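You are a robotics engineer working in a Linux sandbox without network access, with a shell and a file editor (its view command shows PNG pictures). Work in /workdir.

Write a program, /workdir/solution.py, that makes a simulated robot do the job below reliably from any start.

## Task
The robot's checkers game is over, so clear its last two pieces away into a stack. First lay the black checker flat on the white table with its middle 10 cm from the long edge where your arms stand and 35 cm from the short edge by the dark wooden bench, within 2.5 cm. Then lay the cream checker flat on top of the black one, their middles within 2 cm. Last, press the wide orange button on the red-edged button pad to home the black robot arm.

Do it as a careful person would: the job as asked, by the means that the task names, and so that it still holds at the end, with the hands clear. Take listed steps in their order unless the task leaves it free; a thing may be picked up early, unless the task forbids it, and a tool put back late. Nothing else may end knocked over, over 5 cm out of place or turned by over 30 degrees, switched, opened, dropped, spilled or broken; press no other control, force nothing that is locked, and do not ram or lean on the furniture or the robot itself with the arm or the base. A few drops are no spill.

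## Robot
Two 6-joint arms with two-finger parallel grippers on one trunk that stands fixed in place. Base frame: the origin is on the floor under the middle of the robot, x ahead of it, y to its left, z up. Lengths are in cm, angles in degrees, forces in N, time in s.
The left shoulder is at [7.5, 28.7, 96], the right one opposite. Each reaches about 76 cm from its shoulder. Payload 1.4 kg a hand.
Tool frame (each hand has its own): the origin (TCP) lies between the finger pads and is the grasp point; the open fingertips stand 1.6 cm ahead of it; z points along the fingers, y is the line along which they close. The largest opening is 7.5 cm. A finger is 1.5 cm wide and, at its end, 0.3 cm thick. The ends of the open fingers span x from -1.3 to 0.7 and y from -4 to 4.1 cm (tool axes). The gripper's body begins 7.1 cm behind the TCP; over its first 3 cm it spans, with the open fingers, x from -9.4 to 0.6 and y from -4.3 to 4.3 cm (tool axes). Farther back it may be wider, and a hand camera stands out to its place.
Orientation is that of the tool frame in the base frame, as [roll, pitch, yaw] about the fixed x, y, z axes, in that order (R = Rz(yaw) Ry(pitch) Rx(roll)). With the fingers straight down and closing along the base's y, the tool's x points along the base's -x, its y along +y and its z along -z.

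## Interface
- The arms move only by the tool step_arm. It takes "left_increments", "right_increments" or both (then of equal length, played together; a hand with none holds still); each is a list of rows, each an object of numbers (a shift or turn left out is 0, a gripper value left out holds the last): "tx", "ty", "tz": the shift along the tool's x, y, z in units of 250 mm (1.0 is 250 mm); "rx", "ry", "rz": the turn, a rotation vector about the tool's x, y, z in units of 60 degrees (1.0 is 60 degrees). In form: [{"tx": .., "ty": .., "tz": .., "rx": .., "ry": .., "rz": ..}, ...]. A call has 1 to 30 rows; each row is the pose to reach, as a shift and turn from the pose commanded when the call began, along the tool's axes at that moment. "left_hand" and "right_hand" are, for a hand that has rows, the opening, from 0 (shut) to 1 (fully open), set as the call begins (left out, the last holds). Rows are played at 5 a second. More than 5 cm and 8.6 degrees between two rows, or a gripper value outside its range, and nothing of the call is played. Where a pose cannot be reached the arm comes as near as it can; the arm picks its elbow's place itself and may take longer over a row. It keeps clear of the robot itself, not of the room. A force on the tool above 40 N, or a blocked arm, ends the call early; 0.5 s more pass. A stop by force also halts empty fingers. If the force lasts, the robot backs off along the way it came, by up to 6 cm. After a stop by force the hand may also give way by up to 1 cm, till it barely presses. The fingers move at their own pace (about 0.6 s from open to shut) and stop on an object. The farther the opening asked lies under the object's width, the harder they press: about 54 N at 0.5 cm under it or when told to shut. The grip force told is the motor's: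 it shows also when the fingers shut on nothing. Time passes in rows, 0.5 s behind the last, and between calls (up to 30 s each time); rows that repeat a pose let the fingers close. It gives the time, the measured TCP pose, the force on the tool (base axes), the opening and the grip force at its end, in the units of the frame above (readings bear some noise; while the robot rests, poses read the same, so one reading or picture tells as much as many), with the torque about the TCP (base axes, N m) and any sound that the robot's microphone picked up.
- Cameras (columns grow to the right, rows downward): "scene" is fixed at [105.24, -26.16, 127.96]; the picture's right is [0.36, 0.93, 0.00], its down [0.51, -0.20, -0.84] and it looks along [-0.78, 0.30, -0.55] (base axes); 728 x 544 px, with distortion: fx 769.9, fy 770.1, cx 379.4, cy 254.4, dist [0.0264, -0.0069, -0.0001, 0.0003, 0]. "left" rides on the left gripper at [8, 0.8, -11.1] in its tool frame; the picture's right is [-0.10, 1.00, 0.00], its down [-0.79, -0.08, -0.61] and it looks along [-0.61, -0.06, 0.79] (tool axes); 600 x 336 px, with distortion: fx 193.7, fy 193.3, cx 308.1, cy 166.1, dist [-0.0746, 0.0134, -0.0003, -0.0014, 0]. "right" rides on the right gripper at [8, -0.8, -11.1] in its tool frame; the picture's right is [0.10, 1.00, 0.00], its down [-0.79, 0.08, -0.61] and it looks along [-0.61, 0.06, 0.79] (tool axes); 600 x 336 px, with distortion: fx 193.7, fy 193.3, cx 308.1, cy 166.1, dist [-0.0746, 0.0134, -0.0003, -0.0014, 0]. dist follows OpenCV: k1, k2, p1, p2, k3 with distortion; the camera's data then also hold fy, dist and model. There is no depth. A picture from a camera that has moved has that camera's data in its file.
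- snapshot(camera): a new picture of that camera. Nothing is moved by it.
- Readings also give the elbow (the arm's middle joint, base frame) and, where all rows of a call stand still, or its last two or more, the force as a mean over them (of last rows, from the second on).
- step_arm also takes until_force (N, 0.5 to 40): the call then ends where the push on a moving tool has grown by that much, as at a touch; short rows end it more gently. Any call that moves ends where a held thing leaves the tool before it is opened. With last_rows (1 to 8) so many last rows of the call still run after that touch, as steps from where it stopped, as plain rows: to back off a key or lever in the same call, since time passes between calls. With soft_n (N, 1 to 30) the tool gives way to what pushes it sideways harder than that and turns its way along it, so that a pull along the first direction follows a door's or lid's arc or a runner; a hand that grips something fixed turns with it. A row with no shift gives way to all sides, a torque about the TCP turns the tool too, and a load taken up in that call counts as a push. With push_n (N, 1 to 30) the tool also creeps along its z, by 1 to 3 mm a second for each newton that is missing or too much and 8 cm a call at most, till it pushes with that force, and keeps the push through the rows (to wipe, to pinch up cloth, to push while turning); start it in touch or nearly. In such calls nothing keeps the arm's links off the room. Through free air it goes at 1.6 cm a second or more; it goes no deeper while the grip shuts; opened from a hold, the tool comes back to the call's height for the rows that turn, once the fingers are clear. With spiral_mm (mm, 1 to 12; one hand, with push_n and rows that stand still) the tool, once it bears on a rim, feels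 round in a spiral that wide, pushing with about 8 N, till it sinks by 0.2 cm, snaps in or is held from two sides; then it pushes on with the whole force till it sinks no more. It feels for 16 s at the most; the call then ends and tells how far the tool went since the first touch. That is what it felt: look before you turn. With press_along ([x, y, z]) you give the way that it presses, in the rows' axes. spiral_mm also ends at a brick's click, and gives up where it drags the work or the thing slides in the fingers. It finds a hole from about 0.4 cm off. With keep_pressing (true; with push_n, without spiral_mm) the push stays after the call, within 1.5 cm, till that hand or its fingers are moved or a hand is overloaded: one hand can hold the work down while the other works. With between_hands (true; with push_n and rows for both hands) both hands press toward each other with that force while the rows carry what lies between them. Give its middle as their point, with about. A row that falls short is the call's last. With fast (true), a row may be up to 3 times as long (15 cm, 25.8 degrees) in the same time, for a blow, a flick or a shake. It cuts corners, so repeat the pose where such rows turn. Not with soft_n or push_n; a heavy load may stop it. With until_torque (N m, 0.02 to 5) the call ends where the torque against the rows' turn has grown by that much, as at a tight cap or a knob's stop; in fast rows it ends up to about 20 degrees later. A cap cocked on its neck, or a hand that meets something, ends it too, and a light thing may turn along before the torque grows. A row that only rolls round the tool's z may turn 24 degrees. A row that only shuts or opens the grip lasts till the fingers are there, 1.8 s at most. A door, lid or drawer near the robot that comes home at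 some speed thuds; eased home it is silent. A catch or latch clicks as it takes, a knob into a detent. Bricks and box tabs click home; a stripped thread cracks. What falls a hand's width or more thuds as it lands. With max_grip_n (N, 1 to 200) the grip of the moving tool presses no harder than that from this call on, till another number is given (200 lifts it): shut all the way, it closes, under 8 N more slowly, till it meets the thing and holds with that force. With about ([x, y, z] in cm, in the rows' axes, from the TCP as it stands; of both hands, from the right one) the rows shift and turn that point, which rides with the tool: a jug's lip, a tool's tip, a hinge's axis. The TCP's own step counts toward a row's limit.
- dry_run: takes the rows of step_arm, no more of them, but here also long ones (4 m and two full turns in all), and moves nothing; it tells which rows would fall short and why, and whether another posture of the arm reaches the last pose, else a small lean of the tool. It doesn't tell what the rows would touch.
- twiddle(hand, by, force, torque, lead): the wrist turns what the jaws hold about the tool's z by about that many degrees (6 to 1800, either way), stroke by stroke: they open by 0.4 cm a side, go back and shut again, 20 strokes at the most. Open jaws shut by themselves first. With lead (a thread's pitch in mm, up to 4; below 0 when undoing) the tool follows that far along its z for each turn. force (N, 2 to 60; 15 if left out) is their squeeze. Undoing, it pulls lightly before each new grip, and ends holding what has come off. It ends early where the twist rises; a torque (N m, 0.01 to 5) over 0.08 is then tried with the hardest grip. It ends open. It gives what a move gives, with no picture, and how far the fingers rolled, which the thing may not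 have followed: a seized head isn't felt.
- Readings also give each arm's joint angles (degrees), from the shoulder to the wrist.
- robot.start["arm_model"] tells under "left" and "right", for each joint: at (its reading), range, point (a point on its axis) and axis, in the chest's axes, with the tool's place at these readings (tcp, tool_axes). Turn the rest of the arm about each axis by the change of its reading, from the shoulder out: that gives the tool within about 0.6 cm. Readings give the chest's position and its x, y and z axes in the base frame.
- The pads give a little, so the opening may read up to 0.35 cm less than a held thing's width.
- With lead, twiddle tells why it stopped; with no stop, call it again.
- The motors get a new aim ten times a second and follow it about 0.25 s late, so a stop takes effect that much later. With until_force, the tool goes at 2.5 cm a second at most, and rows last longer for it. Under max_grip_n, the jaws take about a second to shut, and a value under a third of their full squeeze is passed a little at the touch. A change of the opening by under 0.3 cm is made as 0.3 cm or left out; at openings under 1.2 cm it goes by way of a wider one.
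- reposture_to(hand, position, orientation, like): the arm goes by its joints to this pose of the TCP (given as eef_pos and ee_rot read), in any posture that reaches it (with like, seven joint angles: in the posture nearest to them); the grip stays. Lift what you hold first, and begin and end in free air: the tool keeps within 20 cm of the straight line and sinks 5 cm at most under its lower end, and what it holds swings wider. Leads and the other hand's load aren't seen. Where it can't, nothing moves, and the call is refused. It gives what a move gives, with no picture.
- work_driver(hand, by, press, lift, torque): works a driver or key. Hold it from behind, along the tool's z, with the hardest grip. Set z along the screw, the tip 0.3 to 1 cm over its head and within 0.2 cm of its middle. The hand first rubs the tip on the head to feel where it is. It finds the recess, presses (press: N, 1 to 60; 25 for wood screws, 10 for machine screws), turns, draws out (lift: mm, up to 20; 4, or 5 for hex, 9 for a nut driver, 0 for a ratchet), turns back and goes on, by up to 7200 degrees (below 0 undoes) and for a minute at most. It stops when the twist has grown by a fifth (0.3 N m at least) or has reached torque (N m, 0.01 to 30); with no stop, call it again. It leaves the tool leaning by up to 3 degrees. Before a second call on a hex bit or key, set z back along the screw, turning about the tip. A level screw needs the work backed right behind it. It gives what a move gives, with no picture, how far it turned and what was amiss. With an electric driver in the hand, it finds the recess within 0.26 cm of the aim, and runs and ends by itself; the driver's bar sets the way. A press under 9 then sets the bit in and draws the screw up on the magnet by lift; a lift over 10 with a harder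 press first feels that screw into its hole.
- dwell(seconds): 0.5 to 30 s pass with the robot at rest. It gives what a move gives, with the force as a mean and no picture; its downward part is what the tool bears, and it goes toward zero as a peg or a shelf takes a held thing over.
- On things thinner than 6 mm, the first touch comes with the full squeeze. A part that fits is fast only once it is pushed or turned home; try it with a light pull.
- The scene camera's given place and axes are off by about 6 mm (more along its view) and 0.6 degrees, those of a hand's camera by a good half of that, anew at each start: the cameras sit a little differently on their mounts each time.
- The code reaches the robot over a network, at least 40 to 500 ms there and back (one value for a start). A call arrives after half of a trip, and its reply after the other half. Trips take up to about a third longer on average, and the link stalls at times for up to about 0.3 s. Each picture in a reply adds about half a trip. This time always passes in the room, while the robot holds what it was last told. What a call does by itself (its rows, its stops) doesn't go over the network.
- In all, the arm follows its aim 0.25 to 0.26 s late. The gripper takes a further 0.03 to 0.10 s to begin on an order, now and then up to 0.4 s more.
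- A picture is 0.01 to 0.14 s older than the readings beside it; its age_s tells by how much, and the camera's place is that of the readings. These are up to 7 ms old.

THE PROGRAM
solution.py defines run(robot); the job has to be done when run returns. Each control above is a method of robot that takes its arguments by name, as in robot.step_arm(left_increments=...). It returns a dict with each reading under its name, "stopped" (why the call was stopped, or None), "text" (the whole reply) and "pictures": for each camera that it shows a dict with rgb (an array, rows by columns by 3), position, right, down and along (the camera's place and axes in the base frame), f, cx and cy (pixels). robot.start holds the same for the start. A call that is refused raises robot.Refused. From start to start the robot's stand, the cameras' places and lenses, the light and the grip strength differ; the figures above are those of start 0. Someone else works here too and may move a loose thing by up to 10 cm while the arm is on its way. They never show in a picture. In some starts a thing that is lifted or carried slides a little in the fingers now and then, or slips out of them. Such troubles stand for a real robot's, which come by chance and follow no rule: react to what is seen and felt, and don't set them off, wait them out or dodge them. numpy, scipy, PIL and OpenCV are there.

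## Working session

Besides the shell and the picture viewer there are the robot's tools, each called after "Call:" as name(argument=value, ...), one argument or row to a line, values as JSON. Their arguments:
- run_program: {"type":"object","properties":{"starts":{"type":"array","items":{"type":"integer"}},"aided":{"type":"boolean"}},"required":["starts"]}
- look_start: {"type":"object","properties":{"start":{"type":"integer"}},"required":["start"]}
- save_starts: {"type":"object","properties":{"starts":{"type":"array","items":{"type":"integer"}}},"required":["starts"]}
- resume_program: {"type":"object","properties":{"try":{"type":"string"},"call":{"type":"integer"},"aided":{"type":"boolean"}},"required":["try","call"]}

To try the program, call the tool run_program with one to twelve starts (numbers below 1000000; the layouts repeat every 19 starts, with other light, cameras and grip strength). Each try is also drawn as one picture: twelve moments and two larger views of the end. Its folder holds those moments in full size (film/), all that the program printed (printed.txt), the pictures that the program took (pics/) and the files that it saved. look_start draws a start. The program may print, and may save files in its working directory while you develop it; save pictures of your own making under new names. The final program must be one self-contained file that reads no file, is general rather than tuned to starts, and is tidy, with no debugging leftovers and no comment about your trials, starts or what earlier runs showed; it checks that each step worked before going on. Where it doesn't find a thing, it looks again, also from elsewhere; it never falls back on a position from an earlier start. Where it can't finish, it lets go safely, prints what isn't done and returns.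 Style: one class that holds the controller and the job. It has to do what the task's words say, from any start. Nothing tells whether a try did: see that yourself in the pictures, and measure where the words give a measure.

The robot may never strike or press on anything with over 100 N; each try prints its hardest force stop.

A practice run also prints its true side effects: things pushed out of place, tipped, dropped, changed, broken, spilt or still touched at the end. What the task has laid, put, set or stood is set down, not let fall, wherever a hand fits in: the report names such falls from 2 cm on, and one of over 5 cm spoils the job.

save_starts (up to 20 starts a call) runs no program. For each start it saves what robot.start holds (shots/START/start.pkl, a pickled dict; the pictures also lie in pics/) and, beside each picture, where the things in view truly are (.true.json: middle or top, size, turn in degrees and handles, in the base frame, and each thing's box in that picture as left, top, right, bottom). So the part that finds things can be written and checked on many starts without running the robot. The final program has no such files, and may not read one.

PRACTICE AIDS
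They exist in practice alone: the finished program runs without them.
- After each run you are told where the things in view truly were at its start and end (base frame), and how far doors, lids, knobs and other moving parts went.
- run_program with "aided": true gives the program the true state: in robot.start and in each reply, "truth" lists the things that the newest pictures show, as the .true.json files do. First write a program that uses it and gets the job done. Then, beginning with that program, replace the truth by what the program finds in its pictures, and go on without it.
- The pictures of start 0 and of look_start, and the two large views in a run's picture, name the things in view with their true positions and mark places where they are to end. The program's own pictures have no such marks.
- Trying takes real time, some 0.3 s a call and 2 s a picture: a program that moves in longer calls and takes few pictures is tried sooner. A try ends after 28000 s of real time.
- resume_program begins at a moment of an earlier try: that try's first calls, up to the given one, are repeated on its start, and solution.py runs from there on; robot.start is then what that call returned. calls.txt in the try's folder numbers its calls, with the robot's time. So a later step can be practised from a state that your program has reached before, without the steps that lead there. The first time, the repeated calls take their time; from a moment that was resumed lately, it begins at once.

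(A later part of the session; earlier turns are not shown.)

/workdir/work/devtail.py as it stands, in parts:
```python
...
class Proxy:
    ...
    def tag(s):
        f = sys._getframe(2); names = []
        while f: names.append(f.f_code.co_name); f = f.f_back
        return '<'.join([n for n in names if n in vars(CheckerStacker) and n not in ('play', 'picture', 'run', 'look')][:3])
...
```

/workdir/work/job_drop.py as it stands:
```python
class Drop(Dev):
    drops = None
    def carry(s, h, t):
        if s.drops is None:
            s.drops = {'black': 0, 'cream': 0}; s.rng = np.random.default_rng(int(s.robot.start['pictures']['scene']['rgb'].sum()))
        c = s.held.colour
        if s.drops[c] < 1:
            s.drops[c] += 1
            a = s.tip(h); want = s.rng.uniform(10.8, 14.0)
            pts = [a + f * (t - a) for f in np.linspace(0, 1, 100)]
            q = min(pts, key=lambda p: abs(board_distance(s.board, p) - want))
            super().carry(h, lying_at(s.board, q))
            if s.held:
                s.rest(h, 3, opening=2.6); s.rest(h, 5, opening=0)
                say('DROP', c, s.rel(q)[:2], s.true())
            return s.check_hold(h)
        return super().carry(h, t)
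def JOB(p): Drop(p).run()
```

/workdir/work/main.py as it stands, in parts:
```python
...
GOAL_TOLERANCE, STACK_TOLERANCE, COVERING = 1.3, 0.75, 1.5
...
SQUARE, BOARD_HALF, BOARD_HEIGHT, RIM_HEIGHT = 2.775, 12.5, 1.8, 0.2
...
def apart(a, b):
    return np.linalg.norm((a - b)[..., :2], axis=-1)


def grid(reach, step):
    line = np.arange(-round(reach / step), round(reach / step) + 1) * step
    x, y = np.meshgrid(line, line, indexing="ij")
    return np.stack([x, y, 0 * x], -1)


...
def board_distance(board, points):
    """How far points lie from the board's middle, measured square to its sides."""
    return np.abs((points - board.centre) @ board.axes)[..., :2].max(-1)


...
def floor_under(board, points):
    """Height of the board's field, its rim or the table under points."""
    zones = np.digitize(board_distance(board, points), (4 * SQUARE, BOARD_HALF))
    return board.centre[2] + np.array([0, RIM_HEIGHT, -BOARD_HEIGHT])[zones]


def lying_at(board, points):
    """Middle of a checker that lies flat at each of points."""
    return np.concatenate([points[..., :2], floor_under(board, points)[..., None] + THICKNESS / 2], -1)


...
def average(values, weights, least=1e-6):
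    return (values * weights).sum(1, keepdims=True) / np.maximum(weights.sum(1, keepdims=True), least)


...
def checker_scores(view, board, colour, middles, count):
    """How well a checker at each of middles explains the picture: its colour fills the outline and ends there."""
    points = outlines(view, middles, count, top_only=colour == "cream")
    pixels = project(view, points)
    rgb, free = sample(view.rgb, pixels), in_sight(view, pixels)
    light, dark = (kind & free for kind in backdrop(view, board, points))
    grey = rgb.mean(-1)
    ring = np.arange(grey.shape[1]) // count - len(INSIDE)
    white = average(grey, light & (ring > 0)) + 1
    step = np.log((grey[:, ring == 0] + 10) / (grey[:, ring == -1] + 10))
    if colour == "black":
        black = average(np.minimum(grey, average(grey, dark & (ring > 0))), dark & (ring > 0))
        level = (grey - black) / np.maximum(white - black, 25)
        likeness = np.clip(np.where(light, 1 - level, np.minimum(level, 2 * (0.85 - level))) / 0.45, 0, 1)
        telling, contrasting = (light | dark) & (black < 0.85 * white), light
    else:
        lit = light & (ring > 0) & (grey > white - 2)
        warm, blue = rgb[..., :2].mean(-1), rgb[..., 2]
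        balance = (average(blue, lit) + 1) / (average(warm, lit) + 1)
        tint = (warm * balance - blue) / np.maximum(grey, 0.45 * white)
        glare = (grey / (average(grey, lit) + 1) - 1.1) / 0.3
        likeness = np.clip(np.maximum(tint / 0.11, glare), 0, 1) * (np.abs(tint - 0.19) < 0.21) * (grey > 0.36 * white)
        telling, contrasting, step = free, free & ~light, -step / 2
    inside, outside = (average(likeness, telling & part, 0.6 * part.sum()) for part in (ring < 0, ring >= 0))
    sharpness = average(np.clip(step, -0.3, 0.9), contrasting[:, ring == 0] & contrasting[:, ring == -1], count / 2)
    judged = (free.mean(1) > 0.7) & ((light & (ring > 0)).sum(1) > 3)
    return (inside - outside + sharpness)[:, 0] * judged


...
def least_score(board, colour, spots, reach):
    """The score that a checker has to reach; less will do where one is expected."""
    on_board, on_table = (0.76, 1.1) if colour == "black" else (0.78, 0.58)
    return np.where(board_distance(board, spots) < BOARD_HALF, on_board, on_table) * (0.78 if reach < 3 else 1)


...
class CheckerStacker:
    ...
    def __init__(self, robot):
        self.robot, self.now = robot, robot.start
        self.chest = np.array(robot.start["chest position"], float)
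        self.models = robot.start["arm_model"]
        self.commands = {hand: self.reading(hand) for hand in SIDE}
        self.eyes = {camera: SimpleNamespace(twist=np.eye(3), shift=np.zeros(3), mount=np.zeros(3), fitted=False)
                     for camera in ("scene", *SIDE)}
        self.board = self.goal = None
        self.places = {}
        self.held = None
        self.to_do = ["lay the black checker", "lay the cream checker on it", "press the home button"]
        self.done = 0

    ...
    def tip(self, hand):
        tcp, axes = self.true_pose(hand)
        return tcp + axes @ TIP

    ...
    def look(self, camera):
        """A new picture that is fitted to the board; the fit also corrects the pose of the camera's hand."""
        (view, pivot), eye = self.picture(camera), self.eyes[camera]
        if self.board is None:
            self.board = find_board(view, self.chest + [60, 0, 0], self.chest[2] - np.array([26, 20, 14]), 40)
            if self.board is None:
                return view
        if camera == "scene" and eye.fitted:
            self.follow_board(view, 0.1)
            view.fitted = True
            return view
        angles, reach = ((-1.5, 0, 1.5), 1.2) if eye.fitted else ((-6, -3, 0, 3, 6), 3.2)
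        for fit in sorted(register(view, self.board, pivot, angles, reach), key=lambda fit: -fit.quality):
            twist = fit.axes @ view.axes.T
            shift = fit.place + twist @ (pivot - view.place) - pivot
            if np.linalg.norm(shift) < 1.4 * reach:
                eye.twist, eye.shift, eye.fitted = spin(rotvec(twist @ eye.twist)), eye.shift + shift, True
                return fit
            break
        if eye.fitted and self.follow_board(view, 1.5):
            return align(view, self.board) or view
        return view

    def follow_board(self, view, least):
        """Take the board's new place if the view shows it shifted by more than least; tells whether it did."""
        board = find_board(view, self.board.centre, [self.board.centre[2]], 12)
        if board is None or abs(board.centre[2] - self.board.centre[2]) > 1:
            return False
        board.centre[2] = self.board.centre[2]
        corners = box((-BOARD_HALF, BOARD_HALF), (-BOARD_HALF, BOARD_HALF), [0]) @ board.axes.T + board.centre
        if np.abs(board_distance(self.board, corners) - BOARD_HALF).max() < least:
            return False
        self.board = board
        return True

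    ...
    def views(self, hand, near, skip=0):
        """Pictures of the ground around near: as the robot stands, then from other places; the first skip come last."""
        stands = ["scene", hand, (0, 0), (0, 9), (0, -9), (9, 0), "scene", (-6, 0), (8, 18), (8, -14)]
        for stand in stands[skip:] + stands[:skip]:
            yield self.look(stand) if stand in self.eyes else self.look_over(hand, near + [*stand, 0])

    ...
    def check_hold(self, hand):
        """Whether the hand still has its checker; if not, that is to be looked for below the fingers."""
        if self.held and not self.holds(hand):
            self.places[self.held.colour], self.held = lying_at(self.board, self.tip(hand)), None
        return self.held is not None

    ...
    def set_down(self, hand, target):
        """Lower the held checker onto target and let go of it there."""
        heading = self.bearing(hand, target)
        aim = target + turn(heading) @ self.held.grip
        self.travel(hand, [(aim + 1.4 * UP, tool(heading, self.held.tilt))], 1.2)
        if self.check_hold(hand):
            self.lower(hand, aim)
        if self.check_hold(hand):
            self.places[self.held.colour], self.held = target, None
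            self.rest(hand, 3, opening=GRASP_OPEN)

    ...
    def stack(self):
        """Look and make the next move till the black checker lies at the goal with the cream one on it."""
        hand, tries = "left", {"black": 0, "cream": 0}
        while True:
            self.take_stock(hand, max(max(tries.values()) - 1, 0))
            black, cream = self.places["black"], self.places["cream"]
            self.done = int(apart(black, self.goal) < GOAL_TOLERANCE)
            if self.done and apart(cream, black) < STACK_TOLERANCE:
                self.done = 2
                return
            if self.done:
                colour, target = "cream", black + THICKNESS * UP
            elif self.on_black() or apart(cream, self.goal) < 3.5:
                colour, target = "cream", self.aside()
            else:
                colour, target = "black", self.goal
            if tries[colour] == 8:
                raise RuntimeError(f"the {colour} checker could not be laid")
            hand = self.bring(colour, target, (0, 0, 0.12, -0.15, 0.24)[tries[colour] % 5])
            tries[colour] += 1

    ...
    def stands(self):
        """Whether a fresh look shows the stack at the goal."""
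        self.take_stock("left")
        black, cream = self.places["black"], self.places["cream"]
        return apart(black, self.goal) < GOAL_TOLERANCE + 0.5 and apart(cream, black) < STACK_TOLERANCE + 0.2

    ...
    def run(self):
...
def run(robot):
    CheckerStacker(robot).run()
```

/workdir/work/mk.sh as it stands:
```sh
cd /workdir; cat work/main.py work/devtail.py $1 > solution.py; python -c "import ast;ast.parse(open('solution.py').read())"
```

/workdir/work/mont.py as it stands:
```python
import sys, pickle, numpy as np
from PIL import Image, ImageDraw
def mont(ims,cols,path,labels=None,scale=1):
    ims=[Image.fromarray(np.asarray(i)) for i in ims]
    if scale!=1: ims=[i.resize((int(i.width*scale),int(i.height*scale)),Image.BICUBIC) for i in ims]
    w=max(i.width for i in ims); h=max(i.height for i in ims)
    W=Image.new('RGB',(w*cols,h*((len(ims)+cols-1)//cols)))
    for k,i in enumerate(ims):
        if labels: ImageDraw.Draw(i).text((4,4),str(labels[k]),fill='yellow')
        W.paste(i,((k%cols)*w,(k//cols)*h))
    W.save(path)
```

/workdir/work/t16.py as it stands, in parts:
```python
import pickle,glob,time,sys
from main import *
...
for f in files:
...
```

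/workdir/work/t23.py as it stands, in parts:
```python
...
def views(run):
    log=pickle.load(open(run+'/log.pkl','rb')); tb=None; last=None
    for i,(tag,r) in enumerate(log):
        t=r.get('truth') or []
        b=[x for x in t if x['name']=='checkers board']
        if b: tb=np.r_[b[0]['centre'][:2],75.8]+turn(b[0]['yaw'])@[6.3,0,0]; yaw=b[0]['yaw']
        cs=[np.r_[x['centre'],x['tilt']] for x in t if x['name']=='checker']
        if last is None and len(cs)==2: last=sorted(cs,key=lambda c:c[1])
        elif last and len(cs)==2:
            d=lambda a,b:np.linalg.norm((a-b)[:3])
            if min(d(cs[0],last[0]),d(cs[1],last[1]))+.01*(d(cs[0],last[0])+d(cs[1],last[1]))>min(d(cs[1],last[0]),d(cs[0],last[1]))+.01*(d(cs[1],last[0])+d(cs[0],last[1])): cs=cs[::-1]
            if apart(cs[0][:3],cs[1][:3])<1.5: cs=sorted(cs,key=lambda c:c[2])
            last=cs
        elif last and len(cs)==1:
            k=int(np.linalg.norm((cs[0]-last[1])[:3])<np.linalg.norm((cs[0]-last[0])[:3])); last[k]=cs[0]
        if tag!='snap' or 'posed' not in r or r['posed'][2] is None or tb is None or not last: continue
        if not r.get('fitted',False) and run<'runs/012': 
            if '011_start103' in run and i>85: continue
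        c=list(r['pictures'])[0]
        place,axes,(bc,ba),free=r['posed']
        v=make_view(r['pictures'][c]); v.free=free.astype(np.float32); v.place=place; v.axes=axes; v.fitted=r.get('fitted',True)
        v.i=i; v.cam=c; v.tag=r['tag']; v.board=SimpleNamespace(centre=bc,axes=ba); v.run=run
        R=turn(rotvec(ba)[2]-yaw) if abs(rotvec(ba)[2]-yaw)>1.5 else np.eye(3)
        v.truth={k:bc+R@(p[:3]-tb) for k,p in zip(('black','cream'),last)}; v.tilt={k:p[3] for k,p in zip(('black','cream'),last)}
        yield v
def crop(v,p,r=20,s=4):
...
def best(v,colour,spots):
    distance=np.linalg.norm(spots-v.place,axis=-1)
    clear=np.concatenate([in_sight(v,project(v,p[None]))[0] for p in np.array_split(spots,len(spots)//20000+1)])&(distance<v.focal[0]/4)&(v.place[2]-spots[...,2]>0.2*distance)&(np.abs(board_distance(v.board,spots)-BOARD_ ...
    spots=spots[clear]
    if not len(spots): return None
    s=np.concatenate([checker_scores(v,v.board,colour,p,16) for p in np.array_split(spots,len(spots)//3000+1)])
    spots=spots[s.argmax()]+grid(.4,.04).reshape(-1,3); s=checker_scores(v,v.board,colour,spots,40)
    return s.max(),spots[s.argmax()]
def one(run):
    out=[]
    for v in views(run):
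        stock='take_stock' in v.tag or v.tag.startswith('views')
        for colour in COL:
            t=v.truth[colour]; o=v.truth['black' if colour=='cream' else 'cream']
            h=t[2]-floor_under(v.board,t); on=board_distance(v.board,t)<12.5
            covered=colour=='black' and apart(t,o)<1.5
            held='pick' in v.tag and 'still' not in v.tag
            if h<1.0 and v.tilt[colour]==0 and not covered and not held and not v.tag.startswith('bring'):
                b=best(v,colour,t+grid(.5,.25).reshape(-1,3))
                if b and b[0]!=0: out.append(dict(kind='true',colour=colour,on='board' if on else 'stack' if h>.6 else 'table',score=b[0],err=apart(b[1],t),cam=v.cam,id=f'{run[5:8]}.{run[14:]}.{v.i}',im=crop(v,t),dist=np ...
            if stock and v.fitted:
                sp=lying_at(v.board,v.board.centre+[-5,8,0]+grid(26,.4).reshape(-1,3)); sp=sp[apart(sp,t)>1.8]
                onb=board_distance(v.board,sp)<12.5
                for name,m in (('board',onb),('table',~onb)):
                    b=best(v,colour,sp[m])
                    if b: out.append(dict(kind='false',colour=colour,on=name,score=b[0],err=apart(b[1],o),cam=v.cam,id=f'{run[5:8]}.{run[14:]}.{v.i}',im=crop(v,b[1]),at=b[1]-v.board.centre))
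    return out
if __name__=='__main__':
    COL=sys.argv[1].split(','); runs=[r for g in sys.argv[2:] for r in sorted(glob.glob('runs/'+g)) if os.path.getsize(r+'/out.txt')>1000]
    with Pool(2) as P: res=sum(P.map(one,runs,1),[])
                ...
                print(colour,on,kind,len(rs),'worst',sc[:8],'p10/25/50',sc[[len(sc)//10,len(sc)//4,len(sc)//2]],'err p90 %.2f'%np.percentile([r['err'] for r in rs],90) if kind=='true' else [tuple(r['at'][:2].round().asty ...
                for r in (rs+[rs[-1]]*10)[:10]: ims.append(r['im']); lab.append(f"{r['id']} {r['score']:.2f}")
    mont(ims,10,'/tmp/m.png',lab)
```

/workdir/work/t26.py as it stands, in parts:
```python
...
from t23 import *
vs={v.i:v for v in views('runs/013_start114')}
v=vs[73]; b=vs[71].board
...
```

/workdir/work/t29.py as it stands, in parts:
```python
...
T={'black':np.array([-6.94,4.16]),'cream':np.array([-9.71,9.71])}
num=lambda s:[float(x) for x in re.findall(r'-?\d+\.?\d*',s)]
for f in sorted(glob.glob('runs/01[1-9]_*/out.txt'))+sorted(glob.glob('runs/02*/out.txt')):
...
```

```bash
cd /workdir && python - <<'E'
s=open('work/main.py').read()
old='''    judged = (free.mean(1) > 0.7) & ((light & (ring > 0)).sum(1) > 3)
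    return (inside - outside + sharpness)[:, 0] * judged
'''
new='''    scores = inside - outside + sharpness
    if colour == "cream":
        border = np.log((grey[:, ring == -1] + 10) / (average(grey, free & (ring < -2)) + 10))
        upturned = np.clip(border / 0.4, -1, 1) + likeness[:, ring == -1] - 0.8
        scores = np.maximum(scores, upturned.mean(1, keepdims=True) - outside)
    return scores[:, 0] * (free.mean(1) > 0.7) * ((light & (ring > 0)).sum(1) > 3)
'''
assert old in s
s=s.replace(old,new)
open('work/main.py','w').write(s)
E
cat > work/t30.py <<'E'
import sys; sys.path.insert(0,'work')
from t23 import *
for v in views('runs/014_start115'):
    if v.i>=69:
        t=v.board.centre+[-9.0,14.0,-1.52]
        for c in ('cream','black'):
            b=best(v,c,t+grid(.75,.25).reshape(-1,3))
            if b: print(v.i,c,round(b[0],2),b[1]-v.board.centre,end=' | ')
        print()
E
python work/t30.py; time python work/t23.py cream '01[0-3]_*' '014_start11[123]'
```

```text
69 cream 0.77 [-9.21 13.83 -1.52] | 69 black 0.92 [-9.29 13.58 -1.52] | 
71 cream 0.87 [-9.21 13.91 -1.52] | 71 black 0.96 [-8.66 13.42 -1.52] | 
73 cream 0.85 [-9.21 13.91 -1.52] | 73 black 1.17 [-8.67 13.25 -1.52] | 
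75 cream 0.81 [-9.25 13.83 -1.52] | 75 black 0.91 [-9.29 13.71 -1.52] | 
77 cream 0.84 [-9.04 13.79 -1.52] | 77 black 1.25 [-9.25 13.46 -1.52] | 
78 cream 0.68 [-9.   13.75 -1.52] | 78 black 1.16 [-8.92 13.67 -1.52] | 
80 cream 0.74 [-9.12 14.   -1.52] | 80 black 0.89 [-9.17 13.87 -1.52] | 



cream board true 336 worst [-0.01  0.09  0.09  0.13  0.15  0.19  0.19  0.2 ] p10/25/50 [1.17 1.29 1.4 ] err p90 0.24
cream board false 314 worst [1.13 1.13 0.95 0.91 0.8  0.75 0.74 0.73] p10/25/50 [0.66 0.59 0.51] [(-9, 12), (-9, 12), (-12, 10), (-12, 10), (1, 3), (-2, -12)]
cream table true 113 worst [0.18 0.26 0.39 0.41 0.42 0.45 0.46 0.47] p10/25/50 [0.51 0.67 0.77] err p90 0.53
cream table false 321 worst [0.78 0.77 0.73 0.72 0.7  0.7  0.69 0.68] p10/25/50 [0.58 0.51 0.42] [(-9, 18), (3, -15), (-9, 18), (2, -18), (-18, 32), (0, -18)]
cream stack true 106 worst [0.17 0.17 0.24 0.24 0.3  0.31 0.4  0.45] p10/25/50 [0.49 0.56 0.71] err p90 0.57
real	1m59.540s
user	3m35.734s
sys	0m14.747s
```

View /tmp/m.png

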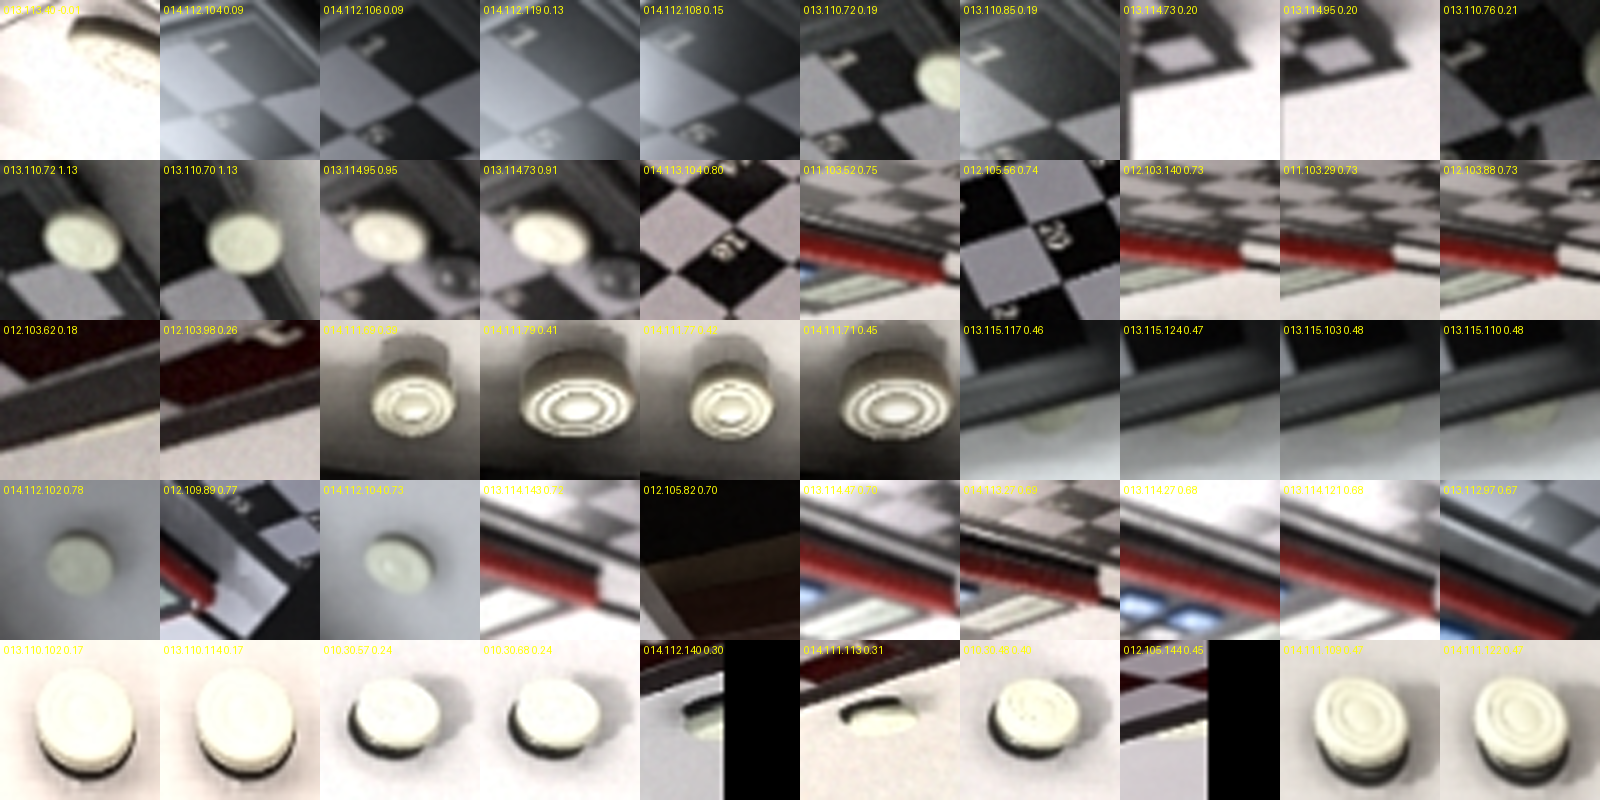

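```bash
cd /workdir && cat > work/t32.py <<'E'
import sys; sys.path.insert(0,'work')
from t23 import *
import importlib, t23
def one(run):
    out=[]; vs=list(views(run))
    L=[l for l in open(run+'/out.txt') if l.startswith('STOCK')]
    import re
    seen=[np.array([float(x) for x in re.findall(r'-?\d+\.?\d*',l.split("'cream'")[1])[:3]]) for l in L if 'cream' in l]
    for v in vs:
        stock='take_stock' in v.tag or v.tag.startswith('views')
        t=v.truth['cream']; h=t[2]-floor_under(v.board,t); on=board_distance(v.board,t)<12.5
        held='pick' in v.tag and 'still' not in v.tag
        for k,m in enumerate(mods):
            t23.checker_scores=m
            if h<1.0 and v.tilt['cream']==0 and not held and not v.tag.startswith('bring') and min(apart(t-v.board.centre,s) for s in seen)<.8 and not ('014_start115' in run and v.i>68) and not ('014_start112' in run and v.i>90 and on):
                b=best(v,'cream',t+grid(.5,.25).reshape(-1,3))
                if b and b[0]!=0: out.append(dict(k=k,kind='true',on='board' if on else 'stack' if h>.6 else 'table',score=b[0],id=f'{run[5:8]}.{run[14:]}.{v.i}',im=crop(v,t)))
            if stock and v.fitted:
                sp=lying_at(v.board,v.board.centre+[-5,8,0]+grid(26,.4).reshape(-1,3)); sp=sp[apart(sp,t)>1.8]
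                for s in seen+[np.array([-9.1,13.9,0])]: sp=sp[apart(sp,v.board.centre+s)>1.5]
                onb=board_distance(v.board,sp)<12.5
                for name,mm in (('board',onb),('table',~onb)):
                    b=best(v,'cream',sp[mm])
                    if b: out.append(dict(k=k,kind='false',on=name,score=b[0],id=f'{run[5:8]}.{run[14:]}.{v.i}',im=crop(v,b[1]),at=b[1]-v.board.centre))
    return out
def variant(name):
    f,*subs=name.split('|'); s=open(f'work/{f}.py').read()
    for a,b in zip(subs[::2],subs[1::2]):
        assert a in s,a; s=s.replace(a,b)
    g={}; exec(s,g); return g['checker_scores']
mods=[variant(a) for a in sys.argv[1:]]
if __name__=='__main__':
    runs=[r for r in sorted(glob.glob('runs/01[0-9]_*')) if os.path.getsize(r+'/out.txt')>1000 and 'start114' not in r and '011_start103' not in r and 'STOCK' in open(r+'/out.txt').read()]
    with Pool(2) as P: res=sum(P.map(one,runs,1),[])
    ims=[];lab=[]
    for on in ('board','table','stack'):
        for kind in ('true','false'):
            for k in range(len(mods)):
                rs=sorted([r for r in res if (r['k'],r['on'],r['kind'])==(k,on,kind)],key=lambda r:r['score']*(1 if kind=='true' else -1))
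                if not rs: continue
                sc=np.array([r['score'] for r in rs])
                print(on,kind,k,len(rs),'worst',sc[:8],'p10/25/50',sc[[len(sc)//10,len(sc)//4,len(sc)//2]],'' if kind=='true' else [tuple(r['at'][:2].round().astype(int).tolist()) for r in rs[:6]])
                if k==len(mods)-1:
                    for r in (rs+[rs[-1]]*10)[:10]: ims.append(r['im']); lab.append(f"{r['id']} {r['score']:.2f}")
    mont(ims,10,'/tmp/m.png',lab)
E
time python work/t32.py main_v3 'main|np.maximum(scores, upturned.mean(1, keepdims=True) - outside)|scores' 'main|np.maximum(scores, upturned.mean(1, keepdims=True) - outside)|upturned.mean(1, keepdims=True) - outside'
```

```text
board true 0 302 worst [0.1  0.12 0.13 0.15 0.19 0.2  0.58 0.61] p10/25/50 [1.03 1.11 1.2 ] 
board true 1 302 worst [-0.01  0.19  0.19  0.21  0.24  0.28  0.64  0.67] p10/25/50 [1.21 1.31 1.41] 
board true 2 258 worst [-0.87 -0.69 -0.68 -0.63 -0.6  -0.58 -0.57 -0.55] p10/25/50 [-0.51 -0.4  -0.23] 
board false 0 294 worst [0.68 0.62 0.6  0.6  0.6  0.6  0.59 0.59] p10/25/50 [0.55 0.51 0.43] [(-7, 4), (4, 0), (-4, -5), (-2, 9), (1, 6), (-2, 4)]
board false 1 294 worst [0.8  0.74 0.73 0.73 0.72 0.72 0.72 0.71] p10/25/50 [0.64 0.58 0.51] [(1, 3), (1, -8), (-1, -12), (-1, -12), (-5, 3), (-1, -12)]
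board false 2 294 worst [0.38 0.33 0.33 0.3  0.3  0.27 0.27 0.27] p10/25/50 [ 0.17  0.08 -0.  ] [(6, 0), (-11, 5), (6, 5), (-11, 5), (1, -6), (0, 6)]
table true 0 113 worst [0.13 0.22 0.37 0.39 0.4  0.41 0.42 0.43] p10/25/50 [0.47 0.65 0.76] 
table true 1 113 worst [0.18 0.26 0.39 0.41 0.42 0.45 0.46 0.47] p10/25/50 [0.51 0.67 0.77] 
table true 2 107 worst [-0.8  -0.75 -0.74 -0.74 -0.62 -0.6  -0.53 -0.52] p10/25/50 [-0.5  -0.38 -0.3 ] 
table false 0 301 worst [0.7  0.63 0.56 0.56 0.55 0.55 0.55 0.55] p10/25/50 [0.46 0.4  0.32] [(-18, 32), (3, -15), (-18, 29), (-7, -18), (5, -14), (5, -14)]
table false 1 301 worst [0.77 0.7  0.69 0.67 0.66 0.65 0.65 0.63] p10/25/50 [0.55 0.5  0.41] [(3, -15), (-18, 32), (1, -18), (-5, -15), (-5, -18), (-3, -18)]
table false 2 301 worst [0.28 0.24 0.24 0.21 0.21 0.21 0.2  0.19] p10/25/50 [ 0.14  0.05 -0.  ] [(0, -18), (-25, -6), (1, -17), (3, -17), (0, -18), (-15, -8)]
stack true 0 87 worst [0.16 0.16 0.19 0.19 0.28 0.28 0.32 0.38] p10/25/50 [0.47 0.57 0.7 ] 
stack true 1 87 worst [0.17 0.17 0.24 0.24 0.3  0.31 0.4  0.45] p10/25/50 [0.47 0.55 0.71] 
stack true 2 83 worst [-0.78 -0.74 -0.68 -0.59 -0.58 -0.57 -0.55 -0.54] p10/25/50 [-0.52 -0.42 -0.3 ] 
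real	5m23.215s
user	10m10.916s
sys	0m9.435s
```

```bash
cd /workdir && python - <<'E'
s=open('work/main.py').read()
def rep(a,b):
    global s
    assert s.count(a)==1,(s.count(a),a)
    s=s.replace(a,b)
rep("likeness[:, ring == -1] - 0.8","likeness[:, ring == -1] - 0.55")
rep('''    """How well a checker at each of middles explains the picture: its colour fills the outline and ends there."""
''','''    """How well a checker at each of middles explains the picture: its colour fills the outline and ends there.

    The cream one is judged by its top alone, as its side may be in shade; upturned, it is dark with a cream border.
    """
''')
rep('''    on_board, on_table = (0.76, 1.1) if colour == "black" else (0.78, 0.58)
    return np.where(board_distance(board, spots) < BOARD_HALF, on_board, on_table) * (0.78 if reach < 3 else 1)
''','''    expected, anywhere = ((0.59, 0.86), (0.76, 1.1)) if colour == "black" else ((0.66, 0.45), (0.9, 0.66))
    on_board, on_table = expected if reach < 3 else anywhere
    return np.where(board_distance(board, spots) < BOARD_HALF, on_board, on_table)
''')
rep('''        if eye.fitted and self.follow_board(view, 1.5):
''','''        if eye.fitted and view.place[2] > self.board.centre[2] + 12 and self.follow_board(view, 1.5):
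''')
rep('''        if np.abs(board_distance(self.board, corners) - BOARD_HALF).max() < least:
            return False
        self.board = board
''','''        shift = np.abs(board_distance(self.board, corners) - BOARD_HALF).max()
        if shift < least:
            return False
        if shift < 2:
            self.places = {colour: board.centre + board.axes @ self.board.axes.T @ (place - self.board.centre)
                           for colour, place in self.places.items()}
        self.board = board
''')
rep('''        """Take the board's new place if the view shows it shifted by more than least; tells whether it did."""
''','''        """Take the board's new place if the view shows it shifted by more than least; tells whether it did.

        A small shift escapes the hands' cameras, so the checkers' places, gauged by the board, go along with it.
        """
''')
rep('''        for stand in stands[skip:] + stands[:skip]:
''','''        if skip:
            self.look("scene")
        for stand in stands[skip:] + stands[:skip]:
''')
rep('''            self.places[self.held.colour], self.held = lying_at(self.board, self.tip(hand)), None
''','''            self.fallen.add(self.held.colour)
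            self.places[self.held.colour], self.held = lying_at(self.board, self.tip(hand)), None
''')
rep('''            self.places[self.held.colour], self.held = target, None
''','''            self.fallen.discard(self.held.colour)
            self.places[self.held.colour], self.held = target, None
''')
rep('''        self.places = {}
''','''        self.places, self.fallen = {}, set()
''')
rep('''self.done = int(apart(black, self.goal) < GOAL_TOLERANCE)''','''self.done = int(apart(black, self.goal) < GOAL_TOLERANCE and "black" not in self.fallen)''')
open('work/main.py','w').write(s)
E
awk 'length>120' work/main.py; cat work/job_scatter.py; cd work && python t16.py 2>&1 | tail -22
```

```text
class Scatter(Dev):
    def survey(s):
        super().survey(); s.take_stock('left')
        rng = np.random.default_rng(int(s.robot.start['pictures']['scene']['rgb'].sum()))
        orig = dict(s.places)
        for colour in ('black', 'cream', 'black', 'cream'):
            while True:
                a = rng.uniform(0, 2 * np.pi); r = rng.uniform(3, 10)
                t = lying_at(s.board, orig[colour] + [r * np.cos(a), r * np.sin(a), 0])
                d = board_distance(s.board, t)
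                if (d < 10 or d > 14.2) and s.rel(t)[0] > -14.5 and min(apart(t, q) for q in s.places.values()) > 3.2: break
            say('SCATTER', colour, s.rel(t))
            try: h = s.bring(colour, t, 0)
            except RuntimeError as e: say('ERR', e); h = 'left'
            s.places[colour] = orig[colour] + [0, 0, 0]
            s.take_stock(h)
        s.places = dict(orig)
        say('BLIND'); s.bring('black', s.goal, 0)
def JOB(p): Scatter(p).run()
0 262 [-0.36  0.48 -0.66] -0.1 [ 0.01 -0.04 -0.  ] [ 0.02 -0.   -0.  ] [-0.08 -0.01 -0.  ] 4.4s
1 378 [ 1.78 -0.41 -1.15] -0.5 [ 0.02 -0.05 -0.  ] [-0.01 -0.08 -0.  ] [-0.11  0.01 -0.  ] 4.2s
10 378 [0.65 0.23 0.11] -0.6 [ 0.02 -0.02 -0.  ] [ 0.14 -0.08 -0.  ] [ 0.  0. -0.] 4.2s
11 228 [-0.36 -0.14 -1.09] -0.2 [ 0.01 -0.01 -0.  ] [ 0.    0.02 -0.  ] [-0.04 -0.13 -0.  ] 3.3s
12 260 [ 1.05 -0.04  0.65] -0.4 [-0. -0. -0.] [ 0.04 -0.11 -0.  ] [-0.04 -0.08 -0.  ] 3.6s
13 361 [-0.37 -1.58  0.03] 0.4 [ 0.01 -0.02 -0.  ] [ 0.02  0.   -0.  ] [-0.05 -0.13 -0.  ] 4.0s
14 246 [-0.47 -0.76  0.36] 0.5 [ 0.02 -0.01 -0.  ] [-0.01 -0.03 -0.  ] [-0.08 -0.12 -0.  ] 3.5s
15 258 [-1.49  0.3   0.4 ] 0.3 [ 0.   -0.04 -0.  ] [-0.   -0.02 -0.  ] [-0.2  -0.05 -0.  ] 4.1s
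16 252 [ 0.34 -0.05  0.48] 0.1 [ 0.03 -0.01 -0.  ] [-0.03  0.03 -0.  ] [-0.15 -0.08 -0.  ] 4.0s
17 382 [ 0.08 -0.55  0.15] -0.4 [-0.01  0.   -0.  ] [ 0.09 -0.06 -0.  ] [ 0.05  0.03 -0.  ] 4.3s
18 251 [-0.01  0.17  0.03] 0.2 [ 0.03 -0.01 -0.  ] [ 0.02  0.   -0.  ] [-0.07 -0.17 -0.  ] 3.8s
2 273 [-0.2  -0.22 -0.65] -0.1 [ 0.01 -0.   -0.  ] [-0.03 -0.01 -0.  ] [-0.06 -0.12 -0.  ] 3.7s
3 281 [-0.86  0.04 -0.9 ] -0.5 [ 0.02 -0.01 -0.  ] [ 0.07 -0.04 -0.  ] [-0.12 -0.09 -0.  ] 4.0s
4 380 [-0.08 -0.42  0.55] 0.2 [-0.01 -0.01 -0.  ] [-0.06  0.04 -0.  ] [-0.17 -0.07 -0.  ] 4.4s
5 272 [-1.11  1.21 -0.48] -0.5 [-0.01 -0.02 -0.  ] [-0.01  0.04 -0.  ] [-0.1  -0.09 -0.  ] 3.7s
6 289 [-0.37 -0.04  0.51] -0.4 [-0.   -0.04 -0.  ] [ 0.01 -0.02 -0.  ] [-0.05 -0.07 -0.  ] 3.9s
7 212 [ 0.69 -1.3  -0.66] 0.2 [ 0.04 -0.04 -0.  ] [-0.01 -0.03 -0.  ] [-0.08 -0.06 -0.  ] 3.7s
8 371 [-0.35 -0.69 -0.75] 0.4 [ 0.01  0.02 -0.  ] [-0.02  0.04 -0.  ] [-0.04 -0.14 -0.  ] 4.4s
9 258 [-0.49  0.74 -0.89] -0.2 [ 0.05 -0.06 -0.  ] [ 0.08 -0.07 -0.  ] [-0.02 -0.04 -0.  ] 3.8s
```

```bash
cd /workdir && bash work/mk.sh work/job_drop.py && wc -l solution.py
```

```text
1039 solution.py
```

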